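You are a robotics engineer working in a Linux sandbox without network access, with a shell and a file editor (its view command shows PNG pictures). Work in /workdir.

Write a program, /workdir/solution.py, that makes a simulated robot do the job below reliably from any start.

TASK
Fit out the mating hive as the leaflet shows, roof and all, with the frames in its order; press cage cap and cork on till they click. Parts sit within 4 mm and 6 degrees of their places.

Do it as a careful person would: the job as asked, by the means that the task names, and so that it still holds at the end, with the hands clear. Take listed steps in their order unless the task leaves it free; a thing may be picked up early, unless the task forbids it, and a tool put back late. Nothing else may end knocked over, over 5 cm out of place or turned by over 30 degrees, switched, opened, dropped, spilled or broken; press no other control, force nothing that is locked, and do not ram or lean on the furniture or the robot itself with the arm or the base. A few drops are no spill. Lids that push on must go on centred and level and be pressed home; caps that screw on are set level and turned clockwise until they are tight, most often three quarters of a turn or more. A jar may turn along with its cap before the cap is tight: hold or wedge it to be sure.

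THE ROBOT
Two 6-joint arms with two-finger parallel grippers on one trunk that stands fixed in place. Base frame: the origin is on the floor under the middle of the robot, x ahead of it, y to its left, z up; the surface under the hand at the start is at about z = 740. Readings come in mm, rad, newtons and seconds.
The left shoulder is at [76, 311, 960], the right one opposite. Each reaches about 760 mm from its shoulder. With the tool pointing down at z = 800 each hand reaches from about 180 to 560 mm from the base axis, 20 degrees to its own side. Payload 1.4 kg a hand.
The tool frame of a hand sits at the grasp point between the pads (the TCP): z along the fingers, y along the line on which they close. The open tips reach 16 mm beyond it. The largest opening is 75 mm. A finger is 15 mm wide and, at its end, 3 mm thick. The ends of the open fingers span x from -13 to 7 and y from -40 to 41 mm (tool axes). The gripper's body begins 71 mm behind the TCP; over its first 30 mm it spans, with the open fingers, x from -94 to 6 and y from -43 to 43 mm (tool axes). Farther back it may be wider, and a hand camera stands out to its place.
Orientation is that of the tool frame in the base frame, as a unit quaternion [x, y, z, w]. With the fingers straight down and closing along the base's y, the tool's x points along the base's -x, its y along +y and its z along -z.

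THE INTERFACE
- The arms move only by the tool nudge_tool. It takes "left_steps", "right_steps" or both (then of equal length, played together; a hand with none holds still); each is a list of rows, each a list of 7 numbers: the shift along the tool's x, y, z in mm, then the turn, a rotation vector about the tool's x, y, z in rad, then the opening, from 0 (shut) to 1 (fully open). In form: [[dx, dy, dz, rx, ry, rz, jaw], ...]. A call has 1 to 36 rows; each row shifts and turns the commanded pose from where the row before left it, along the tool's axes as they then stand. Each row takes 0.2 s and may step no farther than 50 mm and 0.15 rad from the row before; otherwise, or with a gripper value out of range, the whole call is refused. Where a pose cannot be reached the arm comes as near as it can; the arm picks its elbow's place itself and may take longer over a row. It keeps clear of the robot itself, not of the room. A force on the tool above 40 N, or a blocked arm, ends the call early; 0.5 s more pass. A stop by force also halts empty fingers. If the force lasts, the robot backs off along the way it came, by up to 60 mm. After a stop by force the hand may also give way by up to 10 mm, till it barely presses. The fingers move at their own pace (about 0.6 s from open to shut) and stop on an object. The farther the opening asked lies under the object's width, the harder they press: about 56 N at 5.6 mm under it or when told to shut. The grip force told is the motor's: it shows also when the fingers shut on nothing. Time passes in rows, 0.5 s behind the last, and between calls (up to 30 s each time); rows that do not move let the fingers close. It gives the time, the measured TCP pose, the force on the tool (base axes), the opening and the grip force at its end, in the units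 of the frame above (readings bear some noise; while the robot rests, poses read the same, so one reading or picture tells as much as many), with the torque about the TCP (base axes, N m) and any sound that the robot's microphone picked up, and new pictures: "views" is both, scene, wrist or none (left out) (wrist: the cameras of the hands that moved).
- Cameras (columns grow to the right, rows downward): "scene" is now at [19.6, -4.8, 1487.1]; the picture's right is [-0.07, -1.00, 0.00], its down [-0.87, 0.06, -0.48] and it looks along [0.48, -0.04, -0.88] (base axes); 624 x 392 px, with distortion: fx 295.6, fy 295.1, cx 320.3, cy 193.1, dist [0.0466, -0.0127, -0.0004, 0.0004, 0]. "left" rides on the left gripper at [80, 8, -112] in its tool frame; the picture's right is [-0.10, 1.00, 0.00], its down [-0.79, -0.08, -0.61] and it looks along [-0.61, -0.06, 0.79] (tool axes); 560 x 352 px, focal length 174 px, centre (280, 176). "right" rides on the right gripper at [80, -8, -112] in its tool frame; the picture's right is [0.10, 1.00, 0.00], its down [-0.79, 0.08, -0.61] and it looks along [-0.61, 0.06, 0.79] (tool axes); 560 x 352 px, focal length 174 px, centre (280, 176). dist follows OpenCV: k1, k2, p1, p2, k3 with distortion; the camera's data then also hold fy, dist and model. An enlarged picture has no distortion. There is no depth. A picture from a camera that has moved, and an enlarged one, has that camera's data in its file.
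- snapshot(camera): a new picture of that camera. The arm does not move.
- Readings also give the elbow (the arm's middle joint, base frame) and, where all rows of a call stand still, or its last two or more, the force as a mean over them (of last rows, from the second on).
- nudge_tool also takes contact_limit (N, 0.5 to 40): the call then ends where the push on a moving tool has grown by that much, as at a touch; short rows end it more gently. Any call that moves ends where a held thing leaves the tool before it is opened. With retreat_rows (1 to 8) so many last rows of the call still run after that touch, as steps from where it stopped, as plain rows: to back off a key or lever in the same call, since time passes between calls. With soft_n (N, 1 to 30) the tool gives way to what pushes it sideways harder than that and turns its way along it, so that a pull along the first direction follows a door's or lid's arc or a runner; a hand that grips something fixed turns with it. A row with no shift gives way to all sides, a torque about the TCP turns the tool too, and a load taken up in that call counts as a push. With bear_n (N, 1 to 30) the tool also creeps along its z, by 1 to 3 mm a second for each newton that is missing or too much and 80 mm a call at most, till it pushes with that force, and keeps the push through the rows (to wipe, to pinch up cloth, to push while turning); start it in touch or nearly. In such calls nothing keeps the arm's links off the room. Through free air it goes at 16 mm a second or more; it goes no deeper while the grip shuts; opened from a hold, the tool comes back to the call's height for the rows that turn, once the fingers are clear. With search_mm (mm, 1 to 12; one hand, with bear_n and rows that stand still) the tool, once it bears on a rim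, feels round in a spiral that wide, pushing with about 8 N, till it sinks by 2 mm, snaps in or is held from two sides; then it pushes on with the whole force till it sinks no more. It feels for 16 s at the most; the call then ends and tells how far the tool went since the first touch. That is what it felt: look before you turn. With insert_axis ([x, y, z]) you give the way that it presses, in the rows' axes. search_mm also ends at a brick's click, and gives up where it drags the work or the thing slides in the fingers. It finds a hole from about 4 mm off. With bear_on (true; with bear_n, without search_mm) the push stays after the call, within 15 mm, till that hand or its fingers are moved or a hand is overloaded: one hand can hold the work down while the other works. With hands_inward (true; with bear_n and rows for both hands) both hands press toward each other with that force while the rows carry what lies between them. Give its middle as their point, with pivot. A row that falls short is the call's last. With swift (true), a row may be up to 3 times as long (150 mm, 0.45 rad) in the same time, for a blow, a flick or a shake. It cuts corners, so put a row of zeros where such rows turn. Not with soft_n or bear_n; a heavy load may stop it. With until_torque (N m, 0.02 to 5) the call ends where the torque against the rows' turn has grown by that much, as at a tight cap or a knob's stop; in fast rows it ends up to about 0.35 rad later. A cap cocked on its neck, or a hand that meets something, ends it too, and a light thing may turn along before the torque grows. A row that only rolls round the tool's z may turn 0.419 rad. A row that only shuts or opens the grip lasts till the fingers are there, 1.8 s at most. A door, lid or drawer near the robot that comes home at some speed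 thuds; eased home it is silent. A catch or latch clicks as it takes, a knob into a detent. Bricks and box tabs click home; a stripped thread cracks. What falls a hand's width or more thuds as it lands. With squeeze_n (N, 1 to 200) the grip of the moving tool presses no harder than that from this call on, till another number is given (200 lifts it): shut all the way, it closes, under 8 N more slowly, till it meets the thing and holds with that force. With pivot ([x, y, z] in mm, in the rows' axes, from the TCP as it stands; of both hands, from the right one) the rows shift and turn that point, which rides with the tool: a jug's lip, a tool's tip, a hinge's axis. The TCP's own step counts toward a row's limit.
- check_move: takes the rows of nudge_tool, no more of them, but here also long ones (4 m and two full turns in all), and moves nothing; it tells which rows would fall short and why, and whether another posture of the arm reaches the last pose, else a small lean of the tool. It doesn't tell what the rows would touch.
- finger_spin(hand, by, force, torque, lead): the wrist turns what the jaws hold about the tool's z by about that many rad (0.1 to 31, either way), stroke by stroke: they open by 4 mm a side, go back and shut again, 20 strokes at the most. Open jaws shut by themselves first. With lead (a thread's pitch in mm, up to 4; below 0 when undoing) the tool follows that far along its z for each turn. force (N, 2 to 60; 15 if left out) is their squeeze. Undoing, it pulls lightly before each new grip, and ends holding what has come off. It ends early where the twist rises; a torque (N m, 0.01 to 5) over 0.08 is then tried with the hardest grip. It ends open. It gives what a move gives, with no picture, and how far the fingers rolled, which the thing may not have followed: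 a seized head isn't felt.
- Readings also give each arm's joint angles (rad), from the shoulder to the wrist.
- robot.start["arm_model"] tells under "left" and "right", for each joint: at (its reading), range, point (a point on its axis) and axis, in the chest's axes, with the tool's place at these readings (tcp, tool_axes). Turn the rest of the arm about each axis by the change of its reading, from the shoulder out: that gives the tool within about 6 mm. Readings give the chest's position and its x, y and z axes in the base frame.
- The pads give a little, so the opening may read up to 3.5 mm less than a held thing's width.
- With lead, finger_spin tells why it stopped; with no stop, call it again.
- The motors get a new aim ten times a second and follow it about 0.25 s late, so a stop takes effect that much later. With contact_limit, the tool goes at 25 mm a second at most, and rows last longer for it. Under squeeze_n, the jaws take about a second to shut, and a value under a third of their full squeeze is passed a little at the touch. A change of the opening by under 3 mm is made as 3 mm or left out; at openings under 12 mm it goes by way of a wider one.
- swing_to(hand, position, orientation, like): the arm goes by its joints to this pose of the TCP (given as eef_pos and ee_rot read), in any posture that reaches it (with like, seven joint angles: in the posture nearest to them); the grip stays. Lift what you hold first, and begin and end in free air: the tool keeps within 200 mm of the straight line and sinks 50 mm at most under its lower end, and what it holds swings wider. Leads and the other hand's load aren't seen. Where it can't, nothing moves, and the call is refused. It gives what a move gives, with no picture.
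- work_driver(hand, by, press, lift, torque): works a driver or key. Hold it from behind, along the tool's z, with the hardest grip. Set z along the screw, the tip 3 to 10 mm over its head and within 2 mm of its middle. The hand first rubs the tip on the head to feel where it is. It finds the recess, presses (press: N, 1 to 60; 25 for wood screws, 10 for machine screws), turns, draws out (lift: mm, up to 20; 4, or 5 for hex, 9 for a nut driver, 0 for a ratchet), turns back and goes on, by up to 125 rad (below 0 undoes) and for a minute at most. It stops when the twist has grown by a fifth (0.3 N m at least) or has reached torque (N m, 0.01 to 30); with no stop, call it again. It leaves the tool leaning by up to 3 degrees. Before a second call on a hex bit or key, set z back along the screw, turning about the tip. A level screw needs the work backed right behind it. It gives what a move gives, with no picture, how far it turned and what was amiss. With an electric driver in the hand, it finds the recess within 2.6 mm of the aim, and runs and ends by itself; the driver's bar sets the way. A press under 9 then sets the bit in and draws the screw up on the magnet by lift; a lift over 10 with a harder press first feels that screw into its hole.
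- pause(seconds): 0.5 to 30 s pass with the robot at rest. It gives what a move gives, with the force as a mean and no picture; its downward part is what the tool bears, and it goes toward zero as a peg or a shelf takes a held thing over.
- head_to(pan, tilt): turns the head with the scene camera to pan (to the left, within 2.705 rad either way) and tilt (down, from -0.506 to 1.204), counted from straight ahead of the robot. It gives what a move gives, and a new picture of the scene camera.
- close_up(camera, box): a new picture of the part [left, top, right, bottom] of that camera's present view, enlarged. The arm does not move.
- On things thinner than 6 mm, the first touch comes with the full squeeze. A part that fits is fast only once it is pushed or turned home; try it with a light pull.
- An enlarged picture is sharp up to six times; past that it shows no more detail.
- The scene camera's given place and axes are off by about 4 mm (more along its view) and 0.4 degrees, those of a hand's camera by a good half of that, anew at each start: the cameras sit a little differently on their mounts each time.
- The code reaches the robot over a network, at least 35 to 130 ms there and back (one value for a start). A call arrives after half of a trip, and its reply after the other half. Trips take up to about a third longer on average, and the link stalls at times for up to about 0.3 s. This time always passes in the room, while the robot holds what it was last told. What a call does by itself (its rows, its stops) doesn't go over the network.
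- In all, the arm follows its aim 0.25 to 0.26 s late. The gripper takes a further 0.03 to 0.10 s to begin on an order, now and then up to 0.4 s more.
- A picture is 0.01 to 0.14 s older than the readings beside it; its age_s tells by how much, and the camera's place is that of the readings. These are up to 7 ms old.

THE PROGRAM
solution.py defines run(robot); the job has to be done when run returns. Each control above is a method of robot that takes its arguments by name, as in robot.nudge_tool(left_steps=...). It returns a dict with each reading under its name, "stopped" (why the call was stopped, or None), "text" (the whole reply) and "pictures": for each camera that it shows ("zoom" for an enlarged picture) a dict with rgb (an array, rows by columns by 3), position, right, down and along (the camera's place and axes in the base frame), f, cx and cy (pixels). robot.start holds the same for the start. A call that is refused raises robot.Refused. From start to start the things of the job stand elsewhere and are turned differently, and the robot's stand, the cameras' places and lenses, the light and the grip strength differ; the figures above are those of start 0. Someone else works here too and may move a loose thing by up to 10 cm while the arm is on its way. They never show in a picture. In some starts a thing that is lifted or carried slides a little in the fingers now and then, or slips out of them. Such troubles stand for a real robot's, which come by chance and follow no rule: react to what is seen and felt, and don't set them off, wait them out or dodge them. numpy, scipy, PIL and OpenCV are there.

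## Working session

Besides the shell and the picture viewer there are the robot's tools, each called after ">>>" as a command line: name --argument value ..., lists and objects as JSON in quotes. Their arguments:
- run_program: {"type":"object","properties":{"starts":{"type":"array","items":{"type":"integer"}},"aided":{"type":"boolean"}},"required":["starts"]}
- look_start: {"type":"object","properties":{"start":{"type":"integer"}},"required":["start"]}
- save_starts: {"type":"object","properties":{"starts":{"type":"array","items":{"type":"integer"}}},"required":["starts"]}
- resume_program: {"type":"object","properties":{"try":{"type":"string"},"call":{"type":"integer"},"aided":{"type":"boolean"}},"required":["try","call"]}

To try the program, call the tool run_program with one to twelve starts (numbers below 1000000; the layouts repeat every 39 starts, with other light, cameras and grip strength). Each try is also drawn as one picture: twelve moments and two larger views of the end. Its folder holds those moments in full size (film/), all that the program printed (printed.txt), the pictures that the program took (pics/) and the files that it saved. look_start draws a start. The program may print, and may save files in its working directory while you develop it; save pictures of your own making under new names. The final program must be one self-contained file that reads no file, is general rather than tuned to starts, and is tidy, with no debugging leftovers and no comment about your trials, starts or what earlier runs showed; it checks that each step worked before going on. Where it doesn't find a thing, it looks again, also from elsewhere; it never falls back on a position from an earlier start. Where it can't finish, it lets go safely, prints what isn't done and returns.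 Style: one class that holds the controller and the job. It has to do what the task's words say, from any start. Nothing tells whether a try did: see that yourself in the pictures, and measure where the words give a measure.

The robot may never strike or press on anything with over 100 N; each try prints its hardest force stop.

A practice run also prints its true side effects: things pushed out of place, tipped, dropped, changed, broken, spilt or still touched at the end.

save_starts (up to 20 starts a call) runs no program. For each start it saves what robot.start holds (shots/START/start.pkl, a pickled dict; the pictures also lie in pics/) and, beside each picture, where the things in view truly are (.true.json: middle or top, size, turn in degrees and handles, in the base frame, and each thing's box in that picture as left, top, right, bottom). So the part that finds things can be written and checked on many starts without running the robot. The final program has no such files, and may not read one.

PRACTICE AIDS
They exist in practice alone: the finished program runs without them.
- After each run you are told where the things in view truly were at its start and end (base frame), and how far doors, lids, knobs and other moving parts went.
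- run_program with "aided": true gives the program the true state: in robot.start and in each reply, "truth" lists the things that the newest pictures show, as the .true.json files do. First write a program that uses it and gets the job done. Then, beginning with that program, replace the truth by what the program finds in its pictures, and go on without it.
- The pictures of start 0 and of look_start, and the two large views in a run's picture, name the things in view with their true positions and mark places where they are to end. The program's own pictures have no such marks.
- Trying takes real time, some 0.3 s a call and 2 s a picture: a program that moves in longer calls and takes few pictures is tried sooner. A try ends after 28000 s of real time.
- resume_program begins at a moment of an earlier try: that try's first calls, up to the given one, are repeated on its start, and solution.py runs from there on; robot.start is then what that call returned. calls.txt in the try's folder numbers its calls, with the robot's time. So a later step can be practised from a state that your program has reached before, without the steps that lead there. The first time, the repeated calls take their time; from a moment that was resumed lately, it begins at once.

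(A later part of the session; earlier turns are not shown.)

```bash
cd /workdir; cat src/40_fit.py src/50_find.py
```

```text
# ---------------------------------------------------------------- fitting shapes to pictures

TONES = np.array([[0.33, 0.45, 0.22], [1.0, -1.0, 0.0], [0.25, 0.35, -0.6]])  # from the logs of red, green, blue
WELL_BORNE = 0.42
SWELLING = 0.3
TABLE_TONE = np.array([4.55, 0.32, 0.34])
PAINT_TONES, PAINT_SPREADS = np.split(np.array(list(COLOURS.values())), 2, axis=1)


def tones(colours):
    return np.log(colours.clip(0) + 8) @ TONES.T


def tone_of(paint, normal):
    return PAINT_TONES[paint] + (1 - normal[..., 2:].clip(0)) * SIDE_SHADE


def camera_pose(picture):
    return frame_of(picture["position"], np.array(picture["down"]), np.array(picture["along"]))


def view_of(picture, at, blind=()):
    """A picture from a camera pose; blind lists the balls that hide parts of it."""
    blind = np.reshape(blind, (-1, 4))
    return Record(at=at, f=picture["f"], centre=np.array([picture["cx"], picture["cy"]]) - 0.5,
                  size=np.array(picture["rgb"].shape[1::-1]), table=TABLE_TONE,
                  blind=blind[np.linalg.norm(blind[:, :3] - at[:3, 3], axis=1) > 65],
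                  image=cv2.GaussianBlur(picture["rgb"].astype(np.float32), (0, 0), 0.7))


def balance(view, usual):
    """The table's tone in a view: the commonest one near the usual one."""
    spots = np.array(list(product(np.arange(260, 860, 12), np.arange(-560, 560, 12), [TABLE])))
    seen = tones(sample(view.image, project(view, spots[in_sight(view, spots)])[0]))
    tone = usual
    for _ in range(8):
        weights = np.exp(-0.5 * (((seen - tone) / [0.25, 0.035, 0.035]) ** 2).sum(1))
        tone = (weights @ seen + 40 * usual) / (weights.sum() + 40)
    return tone


def project(view, points):
    """Pixels and depths of points."""
    local = carry(inverse(view.at), points)
    return view.centre + view.f * local[..., :2] / local[..., 2:].clip(1), local[..., 2]


def rays_of(view, pixels):
    return unit(np.c_[(pixels - view.centre) / view.f, np.ones(len(pixels))]) @ view.at[:3, :3].T


def sample(image, pixels):
    flat = pixels.reshape(-1, 2).astype(np.float32)
    rows = np.pad(flat, ((0, 1024 - len(flat) % 1024), (0, 0))).reshape(-1, 1024, 2)
    values = cv2.remap(image, rows, None, cv2.INTER_LINEAR, borderMode=cv2.BORDER_REPLICATE)
    return values.reshape(-1, *image.shape[2:])[:len(flat)].reshape(pixels.shape[:-1] + image.shape[2:])


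def cast(eye, rays, bodies):
    """What unit rays from an eye meet first: distance, number of the body (-1 for none), paint and normal."""
    count = len(rays)
    far, who, paint, normal = np.full(count, 1e5), np.full(count, -1), np.zeros(count, int), np.tile(Z, (count, 1))
    for number, thing in enumerate(bodies):
        origin, local = carry(inverse(thing.at), eye), rays @ thing.at[:3, :3]
        offsets = thing.shape.middles - origin
        beyond = (offsets ** 2).sum(1) - (thing.shape.halves ** 2).sum(1)
        close = (offsets @ local.T > np.sqrt(beyond.clip(0))[:, None]) | (beyond < 0)[:, None]
        for index in np.flatnonzero(close.any(1)):
            part, which = thing.shape.pieces[index], np.flatnonzero(close[index])
            slope = local[which] @ part.planes[:, :3].T + 1e-12
            cuts = -(part.planes[:, :3] @ origin + part.planes[:, 3]) / slope
            entries = np.where(slope < 0, cuts, -1e9)
            entry = entries.max(1)
            hit = (entry > 1) & (entry < np.minimum(np.where(slope < 0, 1e9, cuts).min(1), far[which]))
            which = which[hit]
            far[which], who[which], paint[which] = entry[hit], number, part.paint
            normal[which] = part.planes[entries[hit].argmax(1), :3] @ thing.at[:3, :3].T
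    return far, who, paint, normal


def in_sight(view, points, border=4):
    """Whether points lie in the picture and behind none of its blind balls."""
    pixels, depth = project(view, points)
    offsets, middles = points - view.at[:3, 3], view.blind[:, :3] - view.at[:3, 3]
    along = unit(offsets) @ middles.T
    hidden = (((middles ** 2).sum(1) - along ** 2 < view.blind[:, 3] ** 2) & (along > 0)
              & (along < np.linalg.norm(offsets, axis=-1, keepdims=True) + view.blind[:, 3]))
    return (depth > 25) & ((pixels > border) & (pixels < view.size - border)).all(-1) & ~hidden.any(-1)


def in_the_dark(points, bodies):
    """Whether points lie deep in the feeder, where nothing can be made out."""
    return np.any([(np.abs(carry(inverse(thing.at), points) - 30 * Z) < (20, 55, 32)).all(-1)
                   for thing in bodies if thing.kind == "feeder"], axis=0)


def outline(view, bodies, wanted, points_each=220):
    """Points on those edges of the wanted bodies that should show, with what lies to both sides of each."""
    eye, points, tangents, owners = view.at[:3, 3], [], [], []
    for number, thing in enumerate(bodies):
        if not among(thing, wanted):
            continue
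        edges = thing.shape.edges
        facing = np.einsum("ek,efk->ef", carry(inverse(thing.at), eye) - edges[:, 0], edges[:, 2:]) > 0
        sharp = (edges[:, 2] * edges[:, 3]).sum(1) < 0.7
        ends = carry(thing.at, edges[(facing.sum(1) == 1) | (facing.all(1) & sharp), :2])
        lengths = np.linalg.norm(np.diff(project(view, ends)[0], axis=1)[:, 0], axis=1).clip(0, 900)
        step = np.clip(lengths.sum() / points_each / 2, 2.5, 14)
        marks, bounds = np.arange(step / 2, lengths.sum(), step), np.cumsum(lengths)
        edge = np.searchsorted(bounds, marks)
        tangent = ends[edge, 1] - ends[edge, 0]
        points.append(ends[edge, 1] - tangent * ((bounds[edge] - marks) / lengths[edge])[:, None])
        tangents.append(tangent)
        owners.append(np.full(len(edge), number))
    keep = in_sight(view, np.concatenate(points)) & ~in_the_dark(np.concatenate(points), bodies)
    points, tangents, owners = (np.concatenate(rows)[keep] for rows in (points, tangents, owners))
    across = unit(np.cross(points - eye, tangents))
    rays = unit(np.r_[points - 0.06 * across, points + 0.06 * across] - eye)
    far, who, paint, normal = (v.reshape(2, len(points), *v.shape[1:]) for v in cast(eye, rays, bodies))
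    keep = ((np.abs(far.min(0) - np.linalg.norm(points - eye, axis=1)) < 1) & (who == owners).any(0)
            & (((normal[0] * normal[1]).sum(1) < 0.85) | (paint[0] != paint[1]) | (np.abs(far[0] - far[1]) > 2)))
    points, across = points[keep], across[keep]
    pixels, depth = project(view, points)
    flat = across @ view.at[:3, :2]
    push = across * (view.f / depth / np.linalg.norm(flat, axis=1))[:, None]
    return Record(points=points, tangents=unit(tangents[keep]), owner=owners[keep], pixels=pixels, across=unit(flat),
                  scale=view.f / depth, slopes=np.c_[push, np.cross(points, push)], paint=paint[:, keep],
                  normal=normal[:, keep], outward=np.diff(1.0 * (who != owners), axis=0)[0, keep])


def edge_weight(marks, before, after, strength):
    """How much a step in tone looks like the edge that the outline expects there."""
    wanted, spreads = tone_of(marks.paint, marks.normal)[:, :, None], PAINT_SPREADS[marks.paint][:, :, None]
    step, seen = wanted[1] - wanted[0], (after - before) * [1, 3, 3]
    misfit = np.log1p((((np.array([before, after]) - wanted) / (spreads + 0.15 * np.abs(step))) ** 2).mean(-1)).sum(0)
    step = step * [1, 3, 3]
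    alike = (seen * step).sum(-1) / (np.linalg.norm(seen, axis=-1) + 0.03) / (np.linalg.norm(step, axis=-1) + 0.15)
    return 1 / (1 + np.exp(4.1 - 8 * strength / (strength + 0.1) + 0.8 * misfit - 1.3 * alike))


def crossings(view, marks, reach):
    """For each outline point the likeliest edges across it within reach: offsets (px) and weights."""
    offsets = np.arange(-reach - 4, reach + 5)
    line = marks.pixels[:, None] + offsets[:, None] * marks.across[:, None]
    aside = marks.across[:, None, ::-1] * [-1.5, 1.5]
    colour = sum(sample(view.image, line + k * aside) for k in (-1, 0, 1)) / 3
    rise = (colour[:, 2:] - colour[:, :-2]) / (cv2.blur(colour, (5, 1))[:, 1:-1] + 8)
    strength = np.linalg.norm(rise @ TONES.T * [1, 1.5, 1.5], axis=2)
    left, middle, right = strength[:, 2:-4], strength[:, 3:-3], strength[:, 4:-2]
    tone = tones(colour) - view.table
    weight = edge_weight(marks, tone[:, 2:-6], tone[:, 6:-2], middle) * ((middle >= left) & (middle > right))
    best = np.argsort(-weight, axis=1)[:, :3 + reach // 10]
    places = offsets[4:-4] + (0.5 * (left - right) / np.minimum(left - 2 * middle + right, -1e-6)).clip(-1, 1)
    return np.take_along_axis(places, best, 1), np.take_along_axis(weight, best, 1)


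def agree(slopes, places, weights, blur, worth, start, guesses):
    """Refines guesses for the unknowns till the outline lies on edges; gives the best and its covariance."""
    def pull(values, width):
        return weights * np.exp(-0.5 * ((places - (values @ slopes.T)[..., None]) / width[:, None]) ** 2)

    def merit(values, width):
        return np.log(0.1 + pull(values, width).sum(-1)) @ worth - 0.5 * ((start + values) ** 2).sum(-1)

    spread = np.sqrt(np.mean(((guesses - guesses[0]) @ slopes.T) ** 2))
    wide = np.clip(spread / 4, 2, 7)
    values = guesses[np.argsort(-merit(guesses, np.hypot(blur, wide)))[:12]]
    values[-1] = guesses[0]
    for extra in wide * np.array([1, 0.85, 0.7, 0.55, 0.4, 0.3, 0.2, 0.1, 0, 0, 0]):
        width = np.hypot(blur, extra)
        pulls = pull(values, width)
        share = worth / width ** 2 / (0.1 + pulls.sum(-1))
        stiffness = (slopes.T * (share * pulls.sum(-1))[:, None]) @ slopes + np.eye(len(start))
        values = np.linalg.solve(stiffness, (share * (pulls * places).sum(-1) @ slopes - start)[..., None])[..., 0]
    best = merit(values, blur).argmax()
    return values[best], np.linalg.inv(stiffness[best]), pull(values[best], 1.5 * blur).max(-1)


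def fit(views, bodies, wanted, play, stages=(0, 1, 2)):
    """Moves bodies and cameras till the wanted bodies' outlines lie on the edges in the views.

    play lists what may move together, and by which twists (one standard deviation each); later stages search
    more narrowly. Each body may also look a little fatter or thinner than its shape. Gives the amounts of the
    twists, their covariance, and for each wanted body's name how well it is borne out (0 to 1) and by how many points.
    """
    numbers = [number for number, thing in enumerate(bodies) if among(thing, wanted)]
    count = sum(twists.shape[1] for _, twists in play) + len(numbers)
    movers, column = {}, 0
    for members, twists in play:
        for member in members:
            moves = movers.setdefault(id(member), (member, member.at, np.zeros((6, count))))[2]
            moves[:, column:column + twists.shape[1]] = twists
        column += twists.shape[1]

    def moves_of(member):
        return movers[id(member)][2] if id(member) in movers else np.zeros((6, count))

    body_moves = np.array([moves_of(thing) for thing in bodies])
    amounts, covariance, dice = np.zeros(count), np.eye(count), np.random.default_rng(0)
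    owners = support = np.zeros(0)
    for stage in stages if wanted else ():
        rows = []
        for view in views:
            marks = outline(view, bodies, wanted, 220 if stage else 110)
            if len(marks.points):
                slopes = np.einsum("nt,ntk->nk", marks.slopes, body_moves[marks.owner] - moves_of(view))
                slopes[:, column:] = (SWELLING * marks.outward * marks.scale)[:, None] * np.equal.outer(marks.owner, numbers)
                spread = np.percentile(np.linalg.norm(slopes, axis=1), 90)
                rows.append((view, marks, slopes, np.clip(2.2 * spread / 4 ** stage, 6, 70)))
        if not rows:
            break
        reach = int(max(row[3] for row in rows))
        places, weights = (np.concatenate(column) for column in zip(*[crossings(v, m, reach) for v, m, _, _ in rows]))
        slopes, owners = np.concatenate([row[2] for row in rows]), np.concatenate([row[1].owner for row in rows])
        places -= slopes[:, column:] @ amounts[column:, None]
        blur = np.hypot(0.7, 0.4 * np.concatenate([row[1].scale for row in rows]))
        guesses = dice.normal(size=((700, 60, 12)[stage], count)) / 4 ** stage
        guesses[0] = 0
        step, covariance, support = agree(slopes.astype(np.float32), places.astype(np.float32), weights, blur,
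                                          np.full(len(blur), 0.25), amounts, guesses.astype(np.float32))
        amounts = amounts + step
        for member, start, moves in movers.values():
            member.at = motion(moves @ amounts) @ start
    borne = {bodies[n].name: (support[owners == n].sum() / max((owners == n).sum(), 1), int((owners == n).sum())) for n in numbers}
    return Record(amounts=amounts, covariance=covariance, borne=borne)


def support(result, *things):
    """How well a fit bears some things out, or all of them."""
    shares, counts = np.reshape([result.borne[thing.name] for thing in things] or list(result.borne.values()), (-1, 2)).T
    return shares @ counts / (counts.sum() + 8)


def around(at, reach):
    return at[:3, 3] + reach * np.r_[np.eye(3), -np.eye(3)]


def box_around(view, points, least, most):
    """The part of a view to enlarge, within limits, so that it shows some points."""
    pixels = project(view, points)[0].clip(0, view.size)
    half = view.size / 2 * np.clip((1.15 * np.ptp(pixels, axis=0) / view.size).max(), 1 / most, 1 / least)
    middle = ((pixels.min(0) + pixels.max(0)) / 2).clip(half, view.size - half)
    return np.r_[middle - half, middle + half].round().astype(int).tolist()


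def stitch(pictures):
    """One picture from enlarged parts of the same view."""
    f = np.mean([p["f"] for p in pictures])
    low = np.min([-f / p["f"] * np.array([p["cx"], p["cy"]]) for p in pictures], axis=0)
    high = np.max([f / p["f"] * (np.array(p["rgb"].shape[1::-1]) - [p["cx"], p["cy"]]) for p in pictures], axis=0)
    size = tuple(int(v) for v in high - low)
    total, weights = np.zeros((*size[::-1], 3), np.float32), np.full((*size[::-1], 1), 1e-9, np.float32)
    for p in pictures:
        k = f / p["f"]
        warp = np.array([[k, 0, k * (0.5 - p["cx"]) - low[0] - 0.5], [0, k, k * (0.5 - p["cy"]) - low[1] - 0.5]])
        weight = cv2.warpAffine(np.ones(p["rgb"].shape[:2], np.float32), warp, size, borderValue=1e-6)[..., None]
        total += weight * cv2.warpAffine(p["rgb"], warp, size, flags=cv2.INTER_CUBIC, borderMode=cv2.BORDER_REPLICATE)
        weights += weight
    return {**pictures[0], "rgb": total / weights, "f": f, "cx": -low[0], "cy": -low[1]}


# ---------------------------------------------------------------- finding things in pictures

TABLE_AREA, FAR_SIDE = ((520, 0), (350, 620)), ((900, 0), (220, 400))  # the middle and half the size of where things lie
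TABLE_HALF = np.array([363, 658, 0])
HANGING = TABLE + 10  # the foot of what hangs in the rack
FAIR, SURE = 0.3, 0.52  # credits of a find


def colour_odds(tone, paint, side):
    """Log odds that a tone is that of a paint on a level or an upright face, and not background."""
< truncated lines 272-332 >
..., int(radius * view.f / depth), 1, -1)
    return 1 - cv2.dilate(covered, np.ones((5, 5), np.uint8))


def resized(view, factor):
    image = cv2.resize(view.image, None, fx=factor, fy=factor, interpolation=cv2.INTER_AREA)
    return Record(**{**vars(view), "image": image, "f": view.f * factor, "centre": (view.centre + 0.5) * factor - 0.5,
                     "size": np.array(image.shape[1::-1])})


def evened(view, known):
    """A view with the shadows on the table evened out, and a map of how much of it looks like table."""
    small = resized(view, min(1, (view.at[2, 3] - TABLE) / view.f / 3))
    tone, free = tones(small.image) - view.table, uncovered(small, known, TABLE)
    weight = np.exp(-0.5 * ((tone[..., 1:] / [0.05, 0.08]) ** 2).sum(-1)) * free * (np.abs(tone[..., 0] + 0.6) < 1)
    light, weight, free = (cv2.resize(cv2.GaussianBlur(np.float32(plane), (0, 0), 12), tuple(view.size))
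                           for plane in (weight * tone[..., 0], weight, free))
    shade = (light / (weight + 0.02)).clip(max=0)[..., None]
    return Record(**{**vars(view), "image": np.float32((view.image + 8) * np.exp(-shade) - 8),
                     "table_share": (weight + 0.02) / (free + 0.02)})


def unexpected(view, known):
    """A mask of the pixels that don't look like the known body that should show there."""
    pixels = np.indices(view.size[::-1]).reshape(2, -1)[::-1].T
    _, who, paint, normal = cast(view.at[:3, 3], rays_of(view, pixels), known)
    off = (tones(view.image).reshape(-1, 3) - view.table - tone_of(paint, normal)) / PAINT_SPREADS[paint]
    odd = np.uint8((who >= 0) & ((off ** 2).mean(1) > 2.5)).reshape(view.size[::-1])
    return cv2.dilate(cv2.erode(odd, np.ones((3, 3), np.uint8)), np.ones((11, 11), np.uint8)) * uncovered(view, [], 0)


def heights_at(places, known):
    """The level of the table, or of the known body on it, at some places."""
    eye = np.r_[places.mean(0), 2e4]
    return (eye[2] - cast(eye, unit(np.c_[places, np.full(len(places), TABLE + 50)] - eye), known)[0]).clip(TABLE)


def heap_of(thing, known):
    """The room that a lost thing may take up, lying on the table or on known bodies."""
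    ground = heights_at(middle_of(thing)[:2] + list(product(range(-60, 61, 20), repeat=2)), known).max()
    return body("heap", pose((*middle_of(thing)[:2], ground + min(2 * np.linalg.norm(thing.shape.half), 90))))


def landing_heights(kind, known, near, reach):
    """A function that tells how far above the table a thing would come to lie, in an attitude and at some spots."""
    ends, size = SHAPES[kind].edges[:, :2], int(max(reach) + np.linalg.norm(SHAPES[kind].half)) // 3 + 4
    cells = np.indices((2 * size, 2 * size)).reshape(2, -1).T
    relief = cv2.erode(np.float32(heights_at(near + 3 * (cells - size), known)).reshape(2 * size, -1), np.ones((3, 3), np.uint8))
    dice = np.random.default_rng(0)
    ends, shares = ends[dice.integers(len(ends), size=50)], dice.uniform(size=(50, 1))
    own = np.r_[dice.permutation(SHAPES[kind].hull)[:16], shares * ends[:, 0] + (1 - shares) * ends[:, 1]]

    def landing(turned, spots):
        points = carry(turned, own)
        row, column = (np.int32((points[:, k, None] + spots[:, k] - near[k]) / 3 + size + 0.5) for k in (0, 1))
        return (relief[row, column] - points[:, 2:]).max(0).clip(0)
    return landing


def clues(view, known, top, spots, fallen):
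    """A coarse copy of a view, with its tones and its edges by direction; blank where a thing can't show."""
    small = resized(view, min(1, 0.7 * np.median(np.linalg.norm(spots - view.at[:3, 3], axis=1)) / view.f))
    small.free = uncovered(small, known, top) | (unexpected(small, known) if fallen else 0)
    small.tone = np.float32(tones(small.image) - view.table)
    gx, gy = (cv2.Sobel(small.tone * np.float32([1, 2, 2]), -1, *order) / 4 for order in ((1, 0), (0, 1)))
    xx, yy, xy = (gx * gx).sum(-1), (gy * gy).sum(-1), (gx * gy).sum(-1)
    strength, angle = np.sqrt(xx + yy), np.arctan2(2 * xy, xx - yy)
    strength = strength ** 2 / (strength ** 2 + 0.015) * small.free
    small.edges = [strength * np.exp(3 * np.cos(angle - k * np.float32(np.pi / 4)) - 3) for k in range(8)]
    return small


def candidates(view, known, kind, rests, near, reach, fallen):
    """The poses, resting in one of the given ways within reach of a place, in the order in which they suit a view.

    A fallen thing may lie on known bodies.
    """
    form = SHAPES[kind]
    radius, middle = np.linalg.norm(form.half), carry(rests[0], form.middle)
    step = np.clip(radius / 11, 3, 9)
    spots = np.array(list(product(*[np.arange(c - r, c + r + 1, step) for c, r in zip(near, reach)], [0])))
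    pixels, depth = project(view, spots + middle)
    border = radius * view.f / depth.clip(40)[:, None] / 2
    open_table = (sample(view.table_share, pixels) > 0.15) & (gaps(np.c_[spots + middle, 0 * depth], known, 1.0) > 0)
    spots = spots[(depth > 40) & ((pixels > -border) & (pixels < view.size + border)).all(1) & (open_table | fallen | (radius > 70))]
    if not len(spots):
        return
    small = clues(view, known, carry(rests[0], form.hull)[:, 2].max() - 8, spots + middle, fallen)
    landing = fallen and landing_heights(kind, known, near, reach)
    disc = cv2.getStructuringElement(cv2.MORPH_ELLIPSE, (int(0.6 * step) * 2 + 1,) * 2)
    maps = [cv2.blur(cv2.dilate(edge, disc), (3, 3)) for edge in small.edges]
    clutter = 0.12 + 0.8 * np.mean(maps, axis=0)
    maps = [2 * (edge - clutter) * small.free for edge in maps]
    paints = sorted({part.paint for part in form.pieces})
    maps += [0.5 * colour_odds(small.tone, paint, side) * small.free for paint in paints for side in (0, 1)]
    maps, (height, width) = np.array(maps, np.float32).ravel(), small.free.shape
    lens = np.array([[small.f, 0, small.centre[0] + 0.5], [0, small.f, small.centre[1] + 0.5], [0, 0, 1]])
    lens, eye, found = lens @ view.at[:3, :3].T, view.at[:3, 3], []
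    sight = eye - spots - middle
    cells = np.round(unit(sight)[:, :2] / 0.35) @ [1, 100]
    for rest in rests:
        sweep = full_turn(kind, rest)
        yaws = np.linspace(0, sweep, int(np.ceil(sweep * radius / step / 1.5)), endpoint=False)
        patterns = {}
        for cell in np.unique(cells):
            here = spots[cells == cell]
            toward = unit(sight[cells == cell].mean(0))
            for yaw in yaws:
                key = round(wrap(np.arctan2(toward[1], toward[0]) - yaw) / 0.4), round(np.arcsin(toward[2]) / 0.25)
                if key not in patterns:
                    patterns[key] = pattern(kind, rest, key[0] * 0.4, key[1] * 0.25)
                marks, face = patterns[key]
                turned = spin(Z, yaw)
                if fallen:
                    here[:, 2] = landing(turned @ rest, here)
                base = np.float32((here - eye) @ lens.T)
                ends = project(small, carry(turned, np.array([marks[0], marks[0] + marks[1]])) + here.mean(0))[0]
                layer = np.r_[np.round(np.arctan2(*(ends[1] - ends[0]).T[::-1]) * 8 / np.pi + 4) % 8,
                              8 + 2 * np.searchsorted(paints, face.paint) + face.side].astype(np.int32)
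                own = np.float32(carry(turned, np.r_[marks[0], face.points]) @ lens.T)
                nearness = 1 / np.maximum(own[:, 2:] + base[:, 2], 1)
                column, row = (((own[:, k, None] + base[:, k]) * nearness).clip(0, size - 1).astype(np.int32)
                               for k, size in enumerate((width, height)))
                score = maps.take(row * width + column + (layer * height * width)[:, None]).mean(0)
                for _ in range(3):
                    peak = here[score.argmax()].copy()
                    found.append((score.max(), peak, turned @ rest))
                    score[np.abs(here[:, 0] - peak[0]) + np.abs(here[:, 1] - peak[1]) < 4 * step] = 0
    best = []
    for score, spot, turned in sorted(found, key=lambda entry: -entry[0])[:300]:
        at = pose(spot) @ turned
        if score > 0.02 and all(mismatch(kind, at, other) > 2.5 * step for other in best) and fits_in(kind, at, known, 2 * step):
            best.append(at)
            yield at


def fits_in(kind, at, known, overlap):
    """Whether a thing in a pose reaches no farther than so much into the known things."""
    form = SHAPES[kind]
    core = (form.middles + (form.halves - overlap).clip(0) * np.array(list(product((-1, 0, 1), repeat=3)))[:, None]).reshape(-1, 3)
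    return (gaps(np.c_[carry(at, core), np.zeros(len(core))], known, 1.0) < -overlap / 3).mean() < 0.08


def pattern(kind, rest, azimuth, elevation):
    """Some edge points (with their directions) and face points of a resting thing, as seen from a direction."""
    thing = body(kind, rest)
    toward = np.array([np.cos(azimuth) * np.cos(elevation), np.sin(azimuth) * np.cos(elevation), np.sin(elevation)])
    view = Record(at=frame_of(carry(rest, thing.shape.middle) + 700 * toward, np.cross(toward, [0.01, 0, 1]), -toward),
                  f=1400, centre=np.full(2, 1000.0), size=np.full(2, 2000), blind=np.zeros((0, 4)))
    marks = outline(view, [thing], [thing], 60)
    some = np.linspace(0, len(marks.points) - 1, 40).astype(int)
    return (marks.points[some], marks.tangents[some]), faces(view, [thing], thing, 24)


def mismatch(kind, first, second):
    """How far the corners of a thing lie apart in two poses, allowing for its symmetry."""
    hull = SHAPES[kind].hull
    return np.linalg.norm(carry(first @ likenesses(kind), hull) - carry(second, hull), axis=-1).max(-1).min()


def on_table(thing, shift, turn):
    """The play of a thing that may slide and turn on its support."""
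    return [thing], freedoms(pose(carry(thing.at, thing.shape.middle)), [shift, shift, 0, 0, 0, turn])


def in_the_air(thing, shift, turn):
    """The play of a thing that may also be tilted or raised."""
    return [thing], freedoms(pose(middle_of(thing)), [shift] * 3 + [turn] * 3)


def tried(views, known, kind, at, play, turn, likelihood=1.0):
    """A thing fitted to views from a first pose, with its proof; None if there is no room for it there.

    The first view tells where it is, for the others may be off by a little.
    """
    thing, views = body(kind, at), [Record(**vars(view)) for view in views]
    leeway = [([view], freedoms(view.at, [4, 4, 3, 0, 0, 0])) for view in views[1:]]
    fit(views, known + [thing], [thing], [play(thing, 4, turn), *leeway], stages=(0, 1))
    thing.proof = proof(views, known + [thing], thing)
    thing.proof.edges *= likelihood
    return thing if fits_in(kind, thing.at, known, 6) and corners_of(thing)[:, 2].min() > TABLE - 4 else None


def search(views, known, kind, rests, near, reach, fallen=False):
    """The best supported pose of a thing near a place, with its proof; None if nothing there resembles it."""
    views, found = [evened(view, known) for view in views], []
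    for view in views:
        for rank, at in zip(range(16), candidates(view, known, kind, rests, near, reach, fallen)):
            if rank > 4 and any(found) and credit(best_of(found).proof) > SURE:
                break
            found.append(tried(views, known, kind, at, on_table, 5 / np.linalg.norm(SHAPES[kind].half)))
            found.append(fallen and tried(views, known, kind, at, in_the_air, 10 * DEG, 0.85))
    return best_of(found)


def best_of(finds):
    return max(filter(None, finds), key=lambda thing: credit(thing.proof), default=None)


def credit(shown):
    return shown.edges * shown.colour ** 0.5 * min(1, 0.5 + shown.share)


def find(views, known, kind):
    """Looks all over the table for a thing as it usually stands; frames and feeder may hang in the rack."""
    frames = [thing.at[:2, 3] for thing in known if thing.kind in FRAMES and not thing.base]
    row = (np.mean(frames, axis=0), (125, 125)) if frames else TABLE_AREA
    if kind in FRAMES:
        top = search(views, known, kind + " top", [pose(HANGING * Z)], *row)
        return top and Record(**vars(body(kind, top.at)), proof=top.proof)
    for rack in (thing for thing in known if thing.kind == "rack" and kind == "feeder"):
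        found = search(views, known, kind, [pose(HANGING * Z)], rack.at[:2, 3], (130, 130))
        if found and credit(found.proof) > FAIR and (np.abs(carry(inverse(rack.at), found.at[:3, 3])[:2]) < [115, 25]).all():
            return found
    return search(views, known, kind, rests_of(kind)[:1], *{"rack": row, "leaflet": FAR_SIDE}.get(kind, TABLE_AREA))


def find_table(view):
    """The lines (outward normal and offset) that bound the table's top, whose outline parts the colours best."""
    sides = np.array([X, Y, -X, -Y])
    outward = np.repeat(sides, 30, axis=0)
    rim = (outward + np.cross(Z, outward) * np.tile(np.linspace(-0.95, 0.95, 30), 4)[:, None]) * TABLE_HALF
    places = np.array(list(product(range(450, 820, 6), range(-240, 241, 6), [TABLE], np.arange(-4, 5, 2) * DEG)))
    tops = pose(places[:, :3], np.outer(places[:, 3], Z))
    inner, outer = (tones(sample(view.image, project(view, carry(tops, rim + off * outward))[0])) for off in (-8, 8))
    top = tops[np.linalg.norm((inner - outer) * [1, 3, 3], axis=-1).clip(max=0.5).mean(1).argmax()]
    normals = sides @ top[:3, :3].T
    return np.c_[normals[:, :2], -normals @ top[:3, 3] - np.abs(sides) @ TABLE_HALF]


def visible(view, bodies, points):
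    offsets = points - view.at[:3, 3]
    return in_sight(view, points) & (cast(view.at[:3, 3], unit(offsets), bodies)[0] > np.linalg.norm(offsets, axis=1) - 1)


def sharpness(view, bodies, points):
    """How well (0 to 1) a view would show small things at some points."""
    return visible(view, bodies, points) * (1.3 * view.f / np.linalg.norm(points - view.at[:3, 3], axis=1)).clip(max=1)


def choose_viewpoint(arm, points, needs, obstacles, heaps, dice):
    """The tool pose from which a hand's camera shows the neediest points best, and its merit."""
    tips = dice.uniform((220, -600, 850), (660, 600, 1040), (4000, 3))
    azimuths = np.arctan2(*(tips - shoulder(arm.hand)).T[1::-1])
    tools = (pose(tips) @ spin(Z, azimuths) @ spin(Y, np.pi - dice.uniform(-0.3, 0.8, len(tips)))
             @ spin(Z, dice.uniform(-1.6, 1.6, len(tips))))
    tools = tools[solve(arm.hand, tools)[1] > 0.25][:600]
    hands = carry_balls(tools, hand_balls(arm.hand, arm.opening))
    balls = np.concatenate([hands, arm_balls(arm.hand, solve(arm.hand, tools)[0])[:, 3:]], 1)
    clear = np.flatnonzero((gaps(balls, obstacles, 50.0).min(1) > 45) & (gaps(balls, heaps).min(1) > 10) & (off_robot(balls) > 25))
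    views = [Record(**{**vars(arm.lens), "at": tools[k] @ arm.mount, "blind": hands[k, :2 * len(FINGER)]}) for k in clear]
    likely = np.argsort([-needs @ sharpness(view, [], points) for view in views])[:60]
    merit, best = max((needs @ sharpness(views[k], obstacles, points), k) for k in likely)
    return Record(arm=arm, tool=tools[clear[best]], merit=merit)
```

```bash
cd /workdir; cat src/72_look.py src/73_survey.py
```

```text
    # ------------------------------------------------------------ looking

    def blind_balls(self):
        return np.concatenate([np.r_[carry_balls(tool_of(arm), hand_balls(hand, arm.opening)) + [0, 0, 0, 2],
                                     arm_balls(hand, arm.q + offsets_of(arm)) + [0, 0, 0, 12]]
                               for hand, arm in self.arms.items()])

    def hand_view(self, arm, focus=None):
        """A picture from a hand, enlarged around some points if they are given."""
        arm.lens.at = eye_of(arm)
        if focus is None:
            picture = self.order("snapshot", camera=arm.hand)["pictures"][arm.hand]
        else:
            picture = self.order("close_up", camera=arm.hand, box=box_around(arm.lens, focus, 1.5, 3.2))["pictures"]["zoom"]
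        view = view_of(picture, eye_of(arm), self.blind_balls())
        view.table = arm.table = balance(view, arm.table)
        view.play, view.errors = eye_play(arm)
        return view

    def head_view(self, focus):
        """A picture from the head, enlarged around some points."""
        picture = self.order("close_up", camera="scene", box=box_around(self.head, focus, 2, 6))["pictures"]["zoom"]
        view = view_of(picture, self.head.at, self.blind_balls())
        view.table = balance(view, self.head.table)
        view.play = freedoms(view.at, [3, 3, 2, 0.15 * DEG, 0.15 * DEG, 0.15 * DEG])
        return view

    def stereo(self, arm, tool):
        """How well (0 to 1) the head would tell the place of a hand's load along the sight of that hand's camera."""
        points = carry(tool @ arm.grip, arm.held.shape.edges[:, :2].mean(1))
        blind = np.r_[carry_balls(tool, hand_balls(arm.hand, arm.opening)),
                      arm_balls(arm.hand, solve(arm.hand, tool)[0]) + [0, 0, 0, 12]]
        share = visible(Record(**{**vars(self.head), "blind": blind}), self.obstacles(arm.held), points).mean()
        return share * np.linalg.norm(np.cross(unit(points.mean(0) - self.head.at[:3, 3]), tool[:3, :3] @ CAMERA_SIGHT))

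    def show(self, arm, near, base):
        """Holds a load where the head sees it well, not far from a tool pose, and looks at it together with a base."""
        middle, marks = carry(near @ arm.grip, arm.held.shape.middle), carry(base.at, base.shape.edges[:, :2].mean(1))
        tools = (pose(middle + self.dice.uniform((-70, -70, 0), (70, 70, 90), (1500, 3)))
                 @ spin(Z, self.dice.uniform(-1.8, 1.8, 1500)) @ pose(turn=0.3 * self.dice.normal(size=(1500, 3)))
                 @ pose(-middle) @ near)
        postures, room = solve(arm.hand, tools)

        def merit(k):
            shown = in_sight(Record(**{**vars(arm.lens), "at": tools[k] @ arm.mount}), marks).mean()
            detour = span(arm.hand, postures[k], solve(arm.hand, near)[0])
            return self.stereo(arm, tools[k]).clip(max=0.6) + 0.5 * min(shown, 0.8) - detour / 2500

        some = np.flatnonzero(room > 0.15)[:400]
        some = some[self.clearance(arm, postures[some]) > 22][:150] if len(some) else some
        if len(some):
            self.travel(arm, tools[max(some, key=merit)])
            self.sight(arm, base, with_head=True)

    def showing(self, views):
        """The things of which the views should show something, the sharpest first."""
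        things, finest = [thing for thing in self.obstacles() if thing.kind != "leaflet"], {}
        marks = [carry(thing.at, thing.shape.edges[:, :2].mean(1)) for thing in things]
        points, owners = np.concatenate(marks), np.repeat(np.arange(len(things)), list(map(len, marks)))
        for view in views:
            grain = np.linalg.norm(points - view.at[:3, 3], axis=1) / view.f
            for k in np.flatnonzero(visible(view, things, points) & (grain < 2.5)):
                finest[owners[k]] = min(finest.get(owners[k], np.inf), grain[k])
        return [things[number] for number in sorted(finest, key=finest.get)]

    def match(self, views, wanted, carrier, unsure, loose, width, depth):
        """Fits the views' cameras and the wanted things to each other; the first view is the carrier's.

        An unsure thing may have slid, and if loose it may also be tilted or raised. The carrier's load may have slid
        in the fingers, along its camera's sight by depth. width widens all that. What the views don't bear out stays as it was known.
        """
        held = carrier and carrier.held
        load = self.riders(held) if held else []
        play = [([view, *load * (view is views[0])], view.play) for view in views]
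        for thing in wanted:
            radius, slides = np.linalg.norm(thing.shape.half), not thing.base or thing.kind == "crown board"
            if thing is held:
                along_sight = tool_of(carrier) @ frame_of((0, 0, 0), Y, CAMERA_SIGHT)
                twists = width * freedoms(along_sight, [2.5, 1.2, depth, 1.5 * DEG, 4 * DEG, 1.5 * DEG])
            elif thing is unsure and loose:
                twists = in_the_air(thing, 2.5 * width, width * min(2.5 / radius, 0.06))[1]
            else:
                spread = (1 + 1.5 * slides) * width if thing is unsure else 0.4 + 0.4 * slides + slides * bool(thing.base)
                twists = on_table(thing, spread, spread / radius)[1]
            play.append((self.riders(thing), twists))
        before = [thing.at for thing in wanted]
        result = fit(views, self.obstacles(), wanted, play)
        for thing, at in zip(wanted, before):
            if support(result, thing) < 0.2 and not thing.base:
                self.shift(thing, at)
        return result

    def interpret(self, views, carrier=None, unsure=None, loose=False, guesses=(), depth=2.5):
        """Matches views in several ways, each from what was known, and keeps the best fit.

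        guesses are other poses from which the unsure thing may have slid; they are given the benefit of the doubt.
        """
        chief = [thing for thing in (carrier and carrier.held, unsure) if thing]
        wanted = chief + [thing for thing in self.showing(views) if not among(thing, chief)][:8]
        members = [*views, *self.obstacles()]
        known, best = [member.at for member in members], None
        for guess, width in (*[(guess, 1) for guess in guesses], (None, 1), (None, 3)):
            if width > 1 and best.merit > WELL_BORNE + 0.03:
                break
            for member, at in zip(members, known):
                member.at = at
            if guess is not None:
                self.shift(unsure, guess)
            if carrier:
                self.follow(carrier, carrier.first_grip)
            result = self.match(views, wanted, carrier, unsure, loose and guess is None, width, depth)
            result.merit = np.mean([support(result, thing) for thing in chief] or [support(result)]) + 0.04 * (guess is not None)
            if not best or result.merit > best.merit + 0.03:
                best, best.views, best.poses = result, views, [member.at for member in members]
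        for member, at in zip(members, best.poses):
            member.at = at
        return best

    def look(self, arm, focus=None, with_head=False, **doubts):
        """Takes a picture from a hand and learns from it where the hand, its load and the things around are; gives the fit."""
        views = [self.hand_view(arm, focus)]
        if with_head:
            shown = [corners_of(thing) for thing in (arm.held, doubts.get("unsure")) if thing]
            views.append(self.head_view(np.concatenate(shown)))
        gauged = arm.held and with_head and self.stereo(arm, tool_of(arm)) > FAIR_STEREO
        result = self.interpret(views, arm, depth=0.5 if arm.held and is_small(arm.held) and not gauged else 2.5, **doubts)
        if support(result) > 0.2:
            errors, arm.calibrated = views[0].errors, True
            arm.error = arm.error + errors @ result.amounts[:6]
            arm.doubt = arm.doubt - 0.9 * errors @ (np.eye(6) - result.covariance[:6, :6]) @ errors.T
        if arm.held:
            if support(result, arm.held) > 0.25:
                arm.grip = inverse(tool_of(arm)) @ arm.held.at
            if mismatch(arm.held.kind, arm.grip, arm.first_grip) > 8 or gauged and support(result, arm.held) > 0.33:
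                arm.first_grip = arm.grip
            self.follow(arm, arm.grip)
        return result

    def sight(self, arm, thing, **options):
        """Looks at a thing that the hand is about to work on; it may have been moved meanwhile."""
        before = thing.at
        result = self.look(arm, unsure=thing, loose=not thing.base and not lies_firmly(thing), **options)
        if support(result, thing) < WELL_BORNE and not thing.base:
            views = [self.hand_view(arm, around(thing.at, 130)), self.head_view(around(thing.at, 170))]
            shown = max(self.refind(thing, views, 125), support(result, thing) - 0.05)
            if shown < 0.22 and proof(views, self.obstacles(), thing).share > 0.3 and thing.kind != "box":
                self.forget(thing)
                raise RuntimeError(f"the {thing.name} is gone")
        if mismatch(thing.kind, thing.at, before) > 22:
            raise RuntimeError(f"the {thing.name} isn't where it was")

    def refind(self, thing, views, reach):
        """Searches views for a thing that has slid from its known place; gives how well its pose is then borne out."""
        others, centre = self.obstacles(thing), pose(middle_of(thing) * [1, 1, 0])
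        rest = spin(Z, -heading(thing.at)) @ inverse(centre) @ thing.at
        known = tried(views, others, thing.kind, thing.at, on_table, DEG)
        known = max(credit(proof(views, self.obstacles(), thing)), credit(known.proof) if known else 0)
        found = search(views, others, thing.kind, [rest], centre[:2, 3], (reach, reach))
        if found and credit(found.proof) > max(known + 0.08, 0.35):
            self.shift(thing, nearest(thing.kind, found.at, thing.at))
            return credit(found.proof)
        return known

    def face(self, points, needs, arms):
        """Brings the best of some hands to where its camera shows the neediest points; gives that arm."""
        options = [choose_viewpoint(arm, points, needs, self.obstacles(), self.lost.values(), self.dice) for arm in arms]
        best = max(options, key=lambda option: option.merit)
        self.travel(best.arm, best.tool)
        return best.arm


    # ------------------------------------------------------------ surveying

    def overview(self):
        """Views of the whole table from the head: a sharp one, stitched from enlarged parts, and a wide one."""
        for arm in self.arms.values():
            self.park(arm)
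        if self.head:
            picture = self.order("snapshot", camera="scene")["pictures"]["scene"]
        else:
            picture = self.order("head_to", pan=0, tilt=0.95)["pictures"]["scene"]
        wide = view_of(picture, self.head.at if self.head else camera_pose(picture), self.blind_balls())
        pixels = project(wide, OVERVIEW)[0].clip(0, wide.size)
        tile = np.ceil((np.ptp(pixels, axis=0) / [24, 10]).max()) * np.array([8, 5])
        first = (pixels.min(0) + pixels.max(0) - tile * [3, 2]).clip(0, 2 * (wide.size - tile * [3, 2])) // 2
        tiles = [self.order("close_up", camera="scene", box=np.r_[corner, corner + tile].astype(int).tolist())["pictures"]["zoom"]
                 for corner in first + tile * list(product(range(3), range(2)))]
        sharp = view_of(stitch(tiles), wide.at, wide.blind)
        sharp.table = wide.table = balance(sharp, TABLE_TONE)
        self.head = wide
        return sharp, wide

    def align(self, view):
        """Fits the head's pose and the things to each other; their sizes tell how the head stands to the table."""
        wanted = [thing for thing in self.things.values() if thing.kind != "leaflet" and not thing.base]
        play = [(self.riders(thing), on_table(thing, 15, 3 * DEG)[1]) for thing in wanted]
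        play.append(([view], freedoms(view.at, [3, 3, 5, 0.4 * DEG, 0.4 * DEG, 0.4 * DEG])))
        fit([view], list(self.things.values()), wanted, play, (2, 2, 2))
        self.head.at = view.at

    def seek(self, names, views, least, attitudes=rests_of):
        """Searches views for missing things and keeps those that earn some credit, best first; gives the doubtful finds.

        A lost thing may lie in any of its attitudes near where it was last.
        """
        finds = {name: find(views, self.obstacles(), KINDS[name]) for name in names if name not in self.things}
        for part in (part for part in STEPS if part.name in finds.keys() & self.lost.keys() and part.base in self.things):
            seat = self.things[part.base].at @ part.seat
            if np.linalg.norm((seat - self.lost[part.name].at)[:2, 3]) < 80:
                seated = tried(views, self.obstacles(), part.kind, seat, on_table, 2 * DEG, 1.4)
                finds[part.name] = best_of([finds[part.name], seated])
        for name in finds.keys() & self.lost.keys():
            if not finds[name] or credit(finds[name].proof) < SURE:
                finds[name] = best_of([finds[name], search(views, self.obstacles(), KINDS[name], attitudes(KINDS[name]),
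                                                           self.lost[name].at[:2, 3], (170, 170), fallen=True)])
        doubtful = []
        for name, thing in sorted(((n, t) for n, t in finds.items() if t), key=lambda entry: -credit(entry[1].proof)):
            if credit(thing.proof) > least and fits_in(thing.kind, thing.at, self.obstacles(), 6):
                thing.name, self.things[name] = name, thing
                self.lost.pop(name, None)
            else:
                thing.name = name
                doubtful.append(thing)
        return doubtful

    def peek(self, points, needs, arms):
        """Looks from the best of some hands at the neediest points; gives a wide view and an enlarged one."""
        arm = self.face(points, needs, arms)
        if not arm.calibrated:
            self.look(arm)
        wide = self.look(arm).views[0]
        gains = needs * sharpness(wide, self.obstacles(), points)
        centre = points[np.argmax((np.linalg.norm(points[:, None] - points, axis=2) < 100) @ gains)]
        return [wide, self.hand_view(arm, around(pose(centre), 110))]

    def recheck(self, view):
        """Follows the loose things that have slid, and forgets those that should show but don't."""
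        for thing in self.obstacles():
            if thing.base or thing.kind == "leaflet" or proof([view], self.obstacles(), thing).share < 0.5:
                continue
            before = thing.at
            result = fit([view], self.obstacles(), [thing], [(self.riders(thing), on_table(thing, 4, 2 * DEG)[1])])
            if support(result, thing) < 0.3:
                self.shift(thing, before)
            if thing.kind in ("box", *CLEARING) and credit(proof([view], self.obstacles(), thing)) < FAIR:
                if self.refind(thing, [view], 125) < 0.15 and thing.kind != "box":
                    self.forget(thing)

    def worth_a_look(self, unseen, doubtful, uncalibrated):
        """Points that the next look should show, and how much each is needed."""
        marks = [(thing.at[:3, 3] + 1.02 * (corner - thing.at[:3, 3]), 0.3 * uncalibrated)
                 for thing in self.obstacles() for corner in corners_of(thing)[:8]]
        marks += [(corners_of(thing).max(0) * Z + middle_of(thing) * [1, 1, 0], 60 * credit(thing.proof)) for thing in doubtful]
        spots = np.c_[TABLE_SPOTS, heights_at(TABLE_SPOTS, self.obstacles()) + 10]
        needs = (spots[:, 2] < TABLE + 15) * (0.1 if self.lost else 1.0)
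        for heap in self.lost.values():
            needs += 3 * np.exp(-((TABLE_SPOTS - heap.at[:2, 3]) ** 2).sum(1) / 120 ** 2)
        return np.array([*spots, *(point for point, _ in marks)]), np.r_[needs * unseen, [need for _, need in marks]]

    def survey(self):
        """Looks over the table, from the head and then from the hands, till every part is found."""
        sharp, wide = self.overview()
        self.recheck(sharp)
        views, unseen, first = [sharp], np.ones(len(TABLE_SPOTS)), self.ground is None
        for turn in range(9):
            doubtful = self.seek(list(self.lost), views, SURE + 0.1 * (not turn) - 0.03 * turn, leanings if turn in (2, 3, 6) else rests_of)
            for name in LARGE:
                if name not in self.lost and (name != "feeder" or "rack" in self.things) and (first or name in PARTS):
                    doubtful += self.seek([name], views + [wide] * (name == "leaflet"), FAIR - 0.02 * turn)
            if first and not turn:
                self.align(sharp)
            doubtful += self.seek([name for name in SMALL if name not in self.lost], views, SURE - 0.025 * turn)
            missing = [name for name in (KINDS if first and turn < 4 else PARTS) if name not in self.things]
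            uncalibrated = [arm for arm in self.arms.values() if not arm.calibrated]
            if not missing and not uncalibrated:
                self.ground = find_table(wide) if first else self.ground
                return True
            for thing in doubtful if turn > 1 else ():
                if thing.name in SMALL and (first or thing.name not in self.lost):
                    self.lost[thing.name] = heap_of(thing, self.obstacles())
            if first and turn == 2 and "guard" in missing and "parts block" in self.things:
                self.lost["guard"] = heap_of(self.things["parts block"], self.obstacles())
            points, needs = self.worth_a_look(unseen, doubtful, bool(uncalibrated))
            if not turn:
                unseen *= 1 - 0.9 * sharpness(sharp, self.obstacles(), points[:len(unseen)])
                points, needs = self.worth_a_look(unseen, doubtful, bool(uncalibrated))
            views[1:] = self.peek(points, needs, uncalibrated or self.arms.values())
            unseen *= 1 - 0.9 * sharpness(views[-1], self.obstacles(), points[:len(unseen)])
        raise RuntimeError("nothing is seen of the " + ", ".join(missing))
```

```bash
cd /workdir; sed -n 1,75p src/50_find.py
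```

```text
# ---------------------------------------------------------------- finding things in pictures

TABLE_AREA, FAR_SIDE = ((520, 0), (350, 620)), ((900, 0), (220, 400))  # the middle and half the size of where things lie
TABLE_HALF = np.array([363, 658, 0])
HANGING = TABLE + 10  # the foot of what hangs in the rack
FAIR, SURE = 0.3, 0.52  # credits of a find


def colour_odds(tone, paint, side):
    """Log odds that a tone is that of a paint on a level or an upright face, and not background."""
    def density(middle, spread):
        return np.exp(-0.5 * (((tone - middle) / spread) ** 2).sum(-1)) / np.prod(spread, axis=-1)

    background = 0.7 * density(PAINT_TONES[0], PAINT_SPREADS[0]) + 40
    own = density(PAINT_TONES[paint] + np.multiply.outer(side, SIDE_SHADE), PAINT_SPREADS[paint])
    return np.log(own / background + 0.15).clip(max=2)


def faces(view, bodies, thing, count):
    """Points spread over what shows of a body's faces: where, their paint, and whether they are upright."""
    corners = project(view, carry(thing.at, thing.shape.hull))[0].clip(-2000, 3000)
    steps = np.arange(8 * count)[:, None] * [0.7549, 0.5698] % 1
    rays = rays_of(view, corners.min(0) + steps * np.ptp(corners, axis=0))
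    far, who, _, _ = cast(view.at[:3, 3], rays, [thing])
    rays = rays[(who == 0) & ~in_the_dark(view.at[:3, 3] + far[:, None] * rays, bodies)][:count]
    far, who, paint, normal = cast(view.at[:3, 3], rays, [thing] + [other for other in bodies if other is not thing])
    points = view.at[:3, 3] + far[:, None] * rays
    seen = (who == 0) & in_sight(view, points)
    return Record(points=points[seen], paint=paint[seen], side=normal[seen, 2] < 0.5, share=seen.sum() / max(len(rays), 1))


def balanced(values, groups):
    """A mean that falls steeply where any one group's values are low."""
    counts = np.bincount(np.array(groups, int))
    means = (np.bincount(np.array(groups, int), values) + 0.1) / (counts + 1)
    return np.prod(means ** (counts / max(len(groups), 1))) * len(groups) / (len(groups) + 3)


def proof(views, bodies, thing):
    """How well the views bear a body out: by edges and by colour (each about 0 to 1), and how much of it shows."""
    edges, runs, colours, paints, share = [], [], [], [], 0
    others = [other for other in bodies if other is not thing]
    for number, view in enumerate(views):
        marks, face = outline(view, bodies, [thing], 120), faces(view, bodies, thing, 150)
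        if len(marks.points) and len(face.points):
            beside = [cast(view.at[:3, 3], rays_of(view, marks.pixels + side * marks.across), others)[1] for side in (-3, 3)]
            own = beside[0] == beside[1]
            places, weights = crossings(view, marks, 4)
            edges += list((weights * np.exp(-0.5 * places ** 2 / (1 + (0.6 * marks.scale[:, None]) ** 2))).max(1)[own])
            runs += list(4 * number + np.round(np.arctan2(*marks.across[own].T) * 4 / np.pi) % 4)
            seen = tones(sample(view.image, project(view, face.points)[0])) - view.table
            off = (seen - PAINT_TONES[face.paint] - np.outer(face.side, SIDE_SHADE)) / PAINT_SPREADS[face.paint]
            colours += list(1 / (1 + ((off ** 2).mean(1) / 3) ** 2))
            paints += list(face.paint)
            share = max(share, face.share)
    return Record(edges=balanced(edges, runs), colour=balanced(colours, paints), share=share)


def uncovered(view, known, above):
    """A mask of the pixels that show neither the robot nor known bodies; of the rack and its frames, only above a height."""
    covered = np.ones(view.size[::-1], np.uint8)
    covered[1:-1, 1:-1] = 0
    for thing in known:
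        lowest = above if thing.kind in ("rack", *FRAMES) else 0
        for corners in (carry(thing.at, part.corners) for part in thing.shape.pieces):
            pixels, depth = project(view, corners.clip([-np.inf, -np.inf, lowest]))
            if depth.min() > 5 and corners[:, 2].max() > lowest:
                cv2.fillConvexPoly(covered, cv2.convexHull(pixels.round().astype(np.int32)), 1)
    for pixel, depth, radius in zip(*project(view, view.blind[:, :3]), view.blind[:, 3]):
        if depth > radius:
            cv2.circle(covered, tuple(int(v) for v in pixel), int(radius * view.f / depth), 1, -1)
    return 1 - cv2.dilate(covered, np.ones((5, 5), np.uint8))


def resized(view, factor):
```

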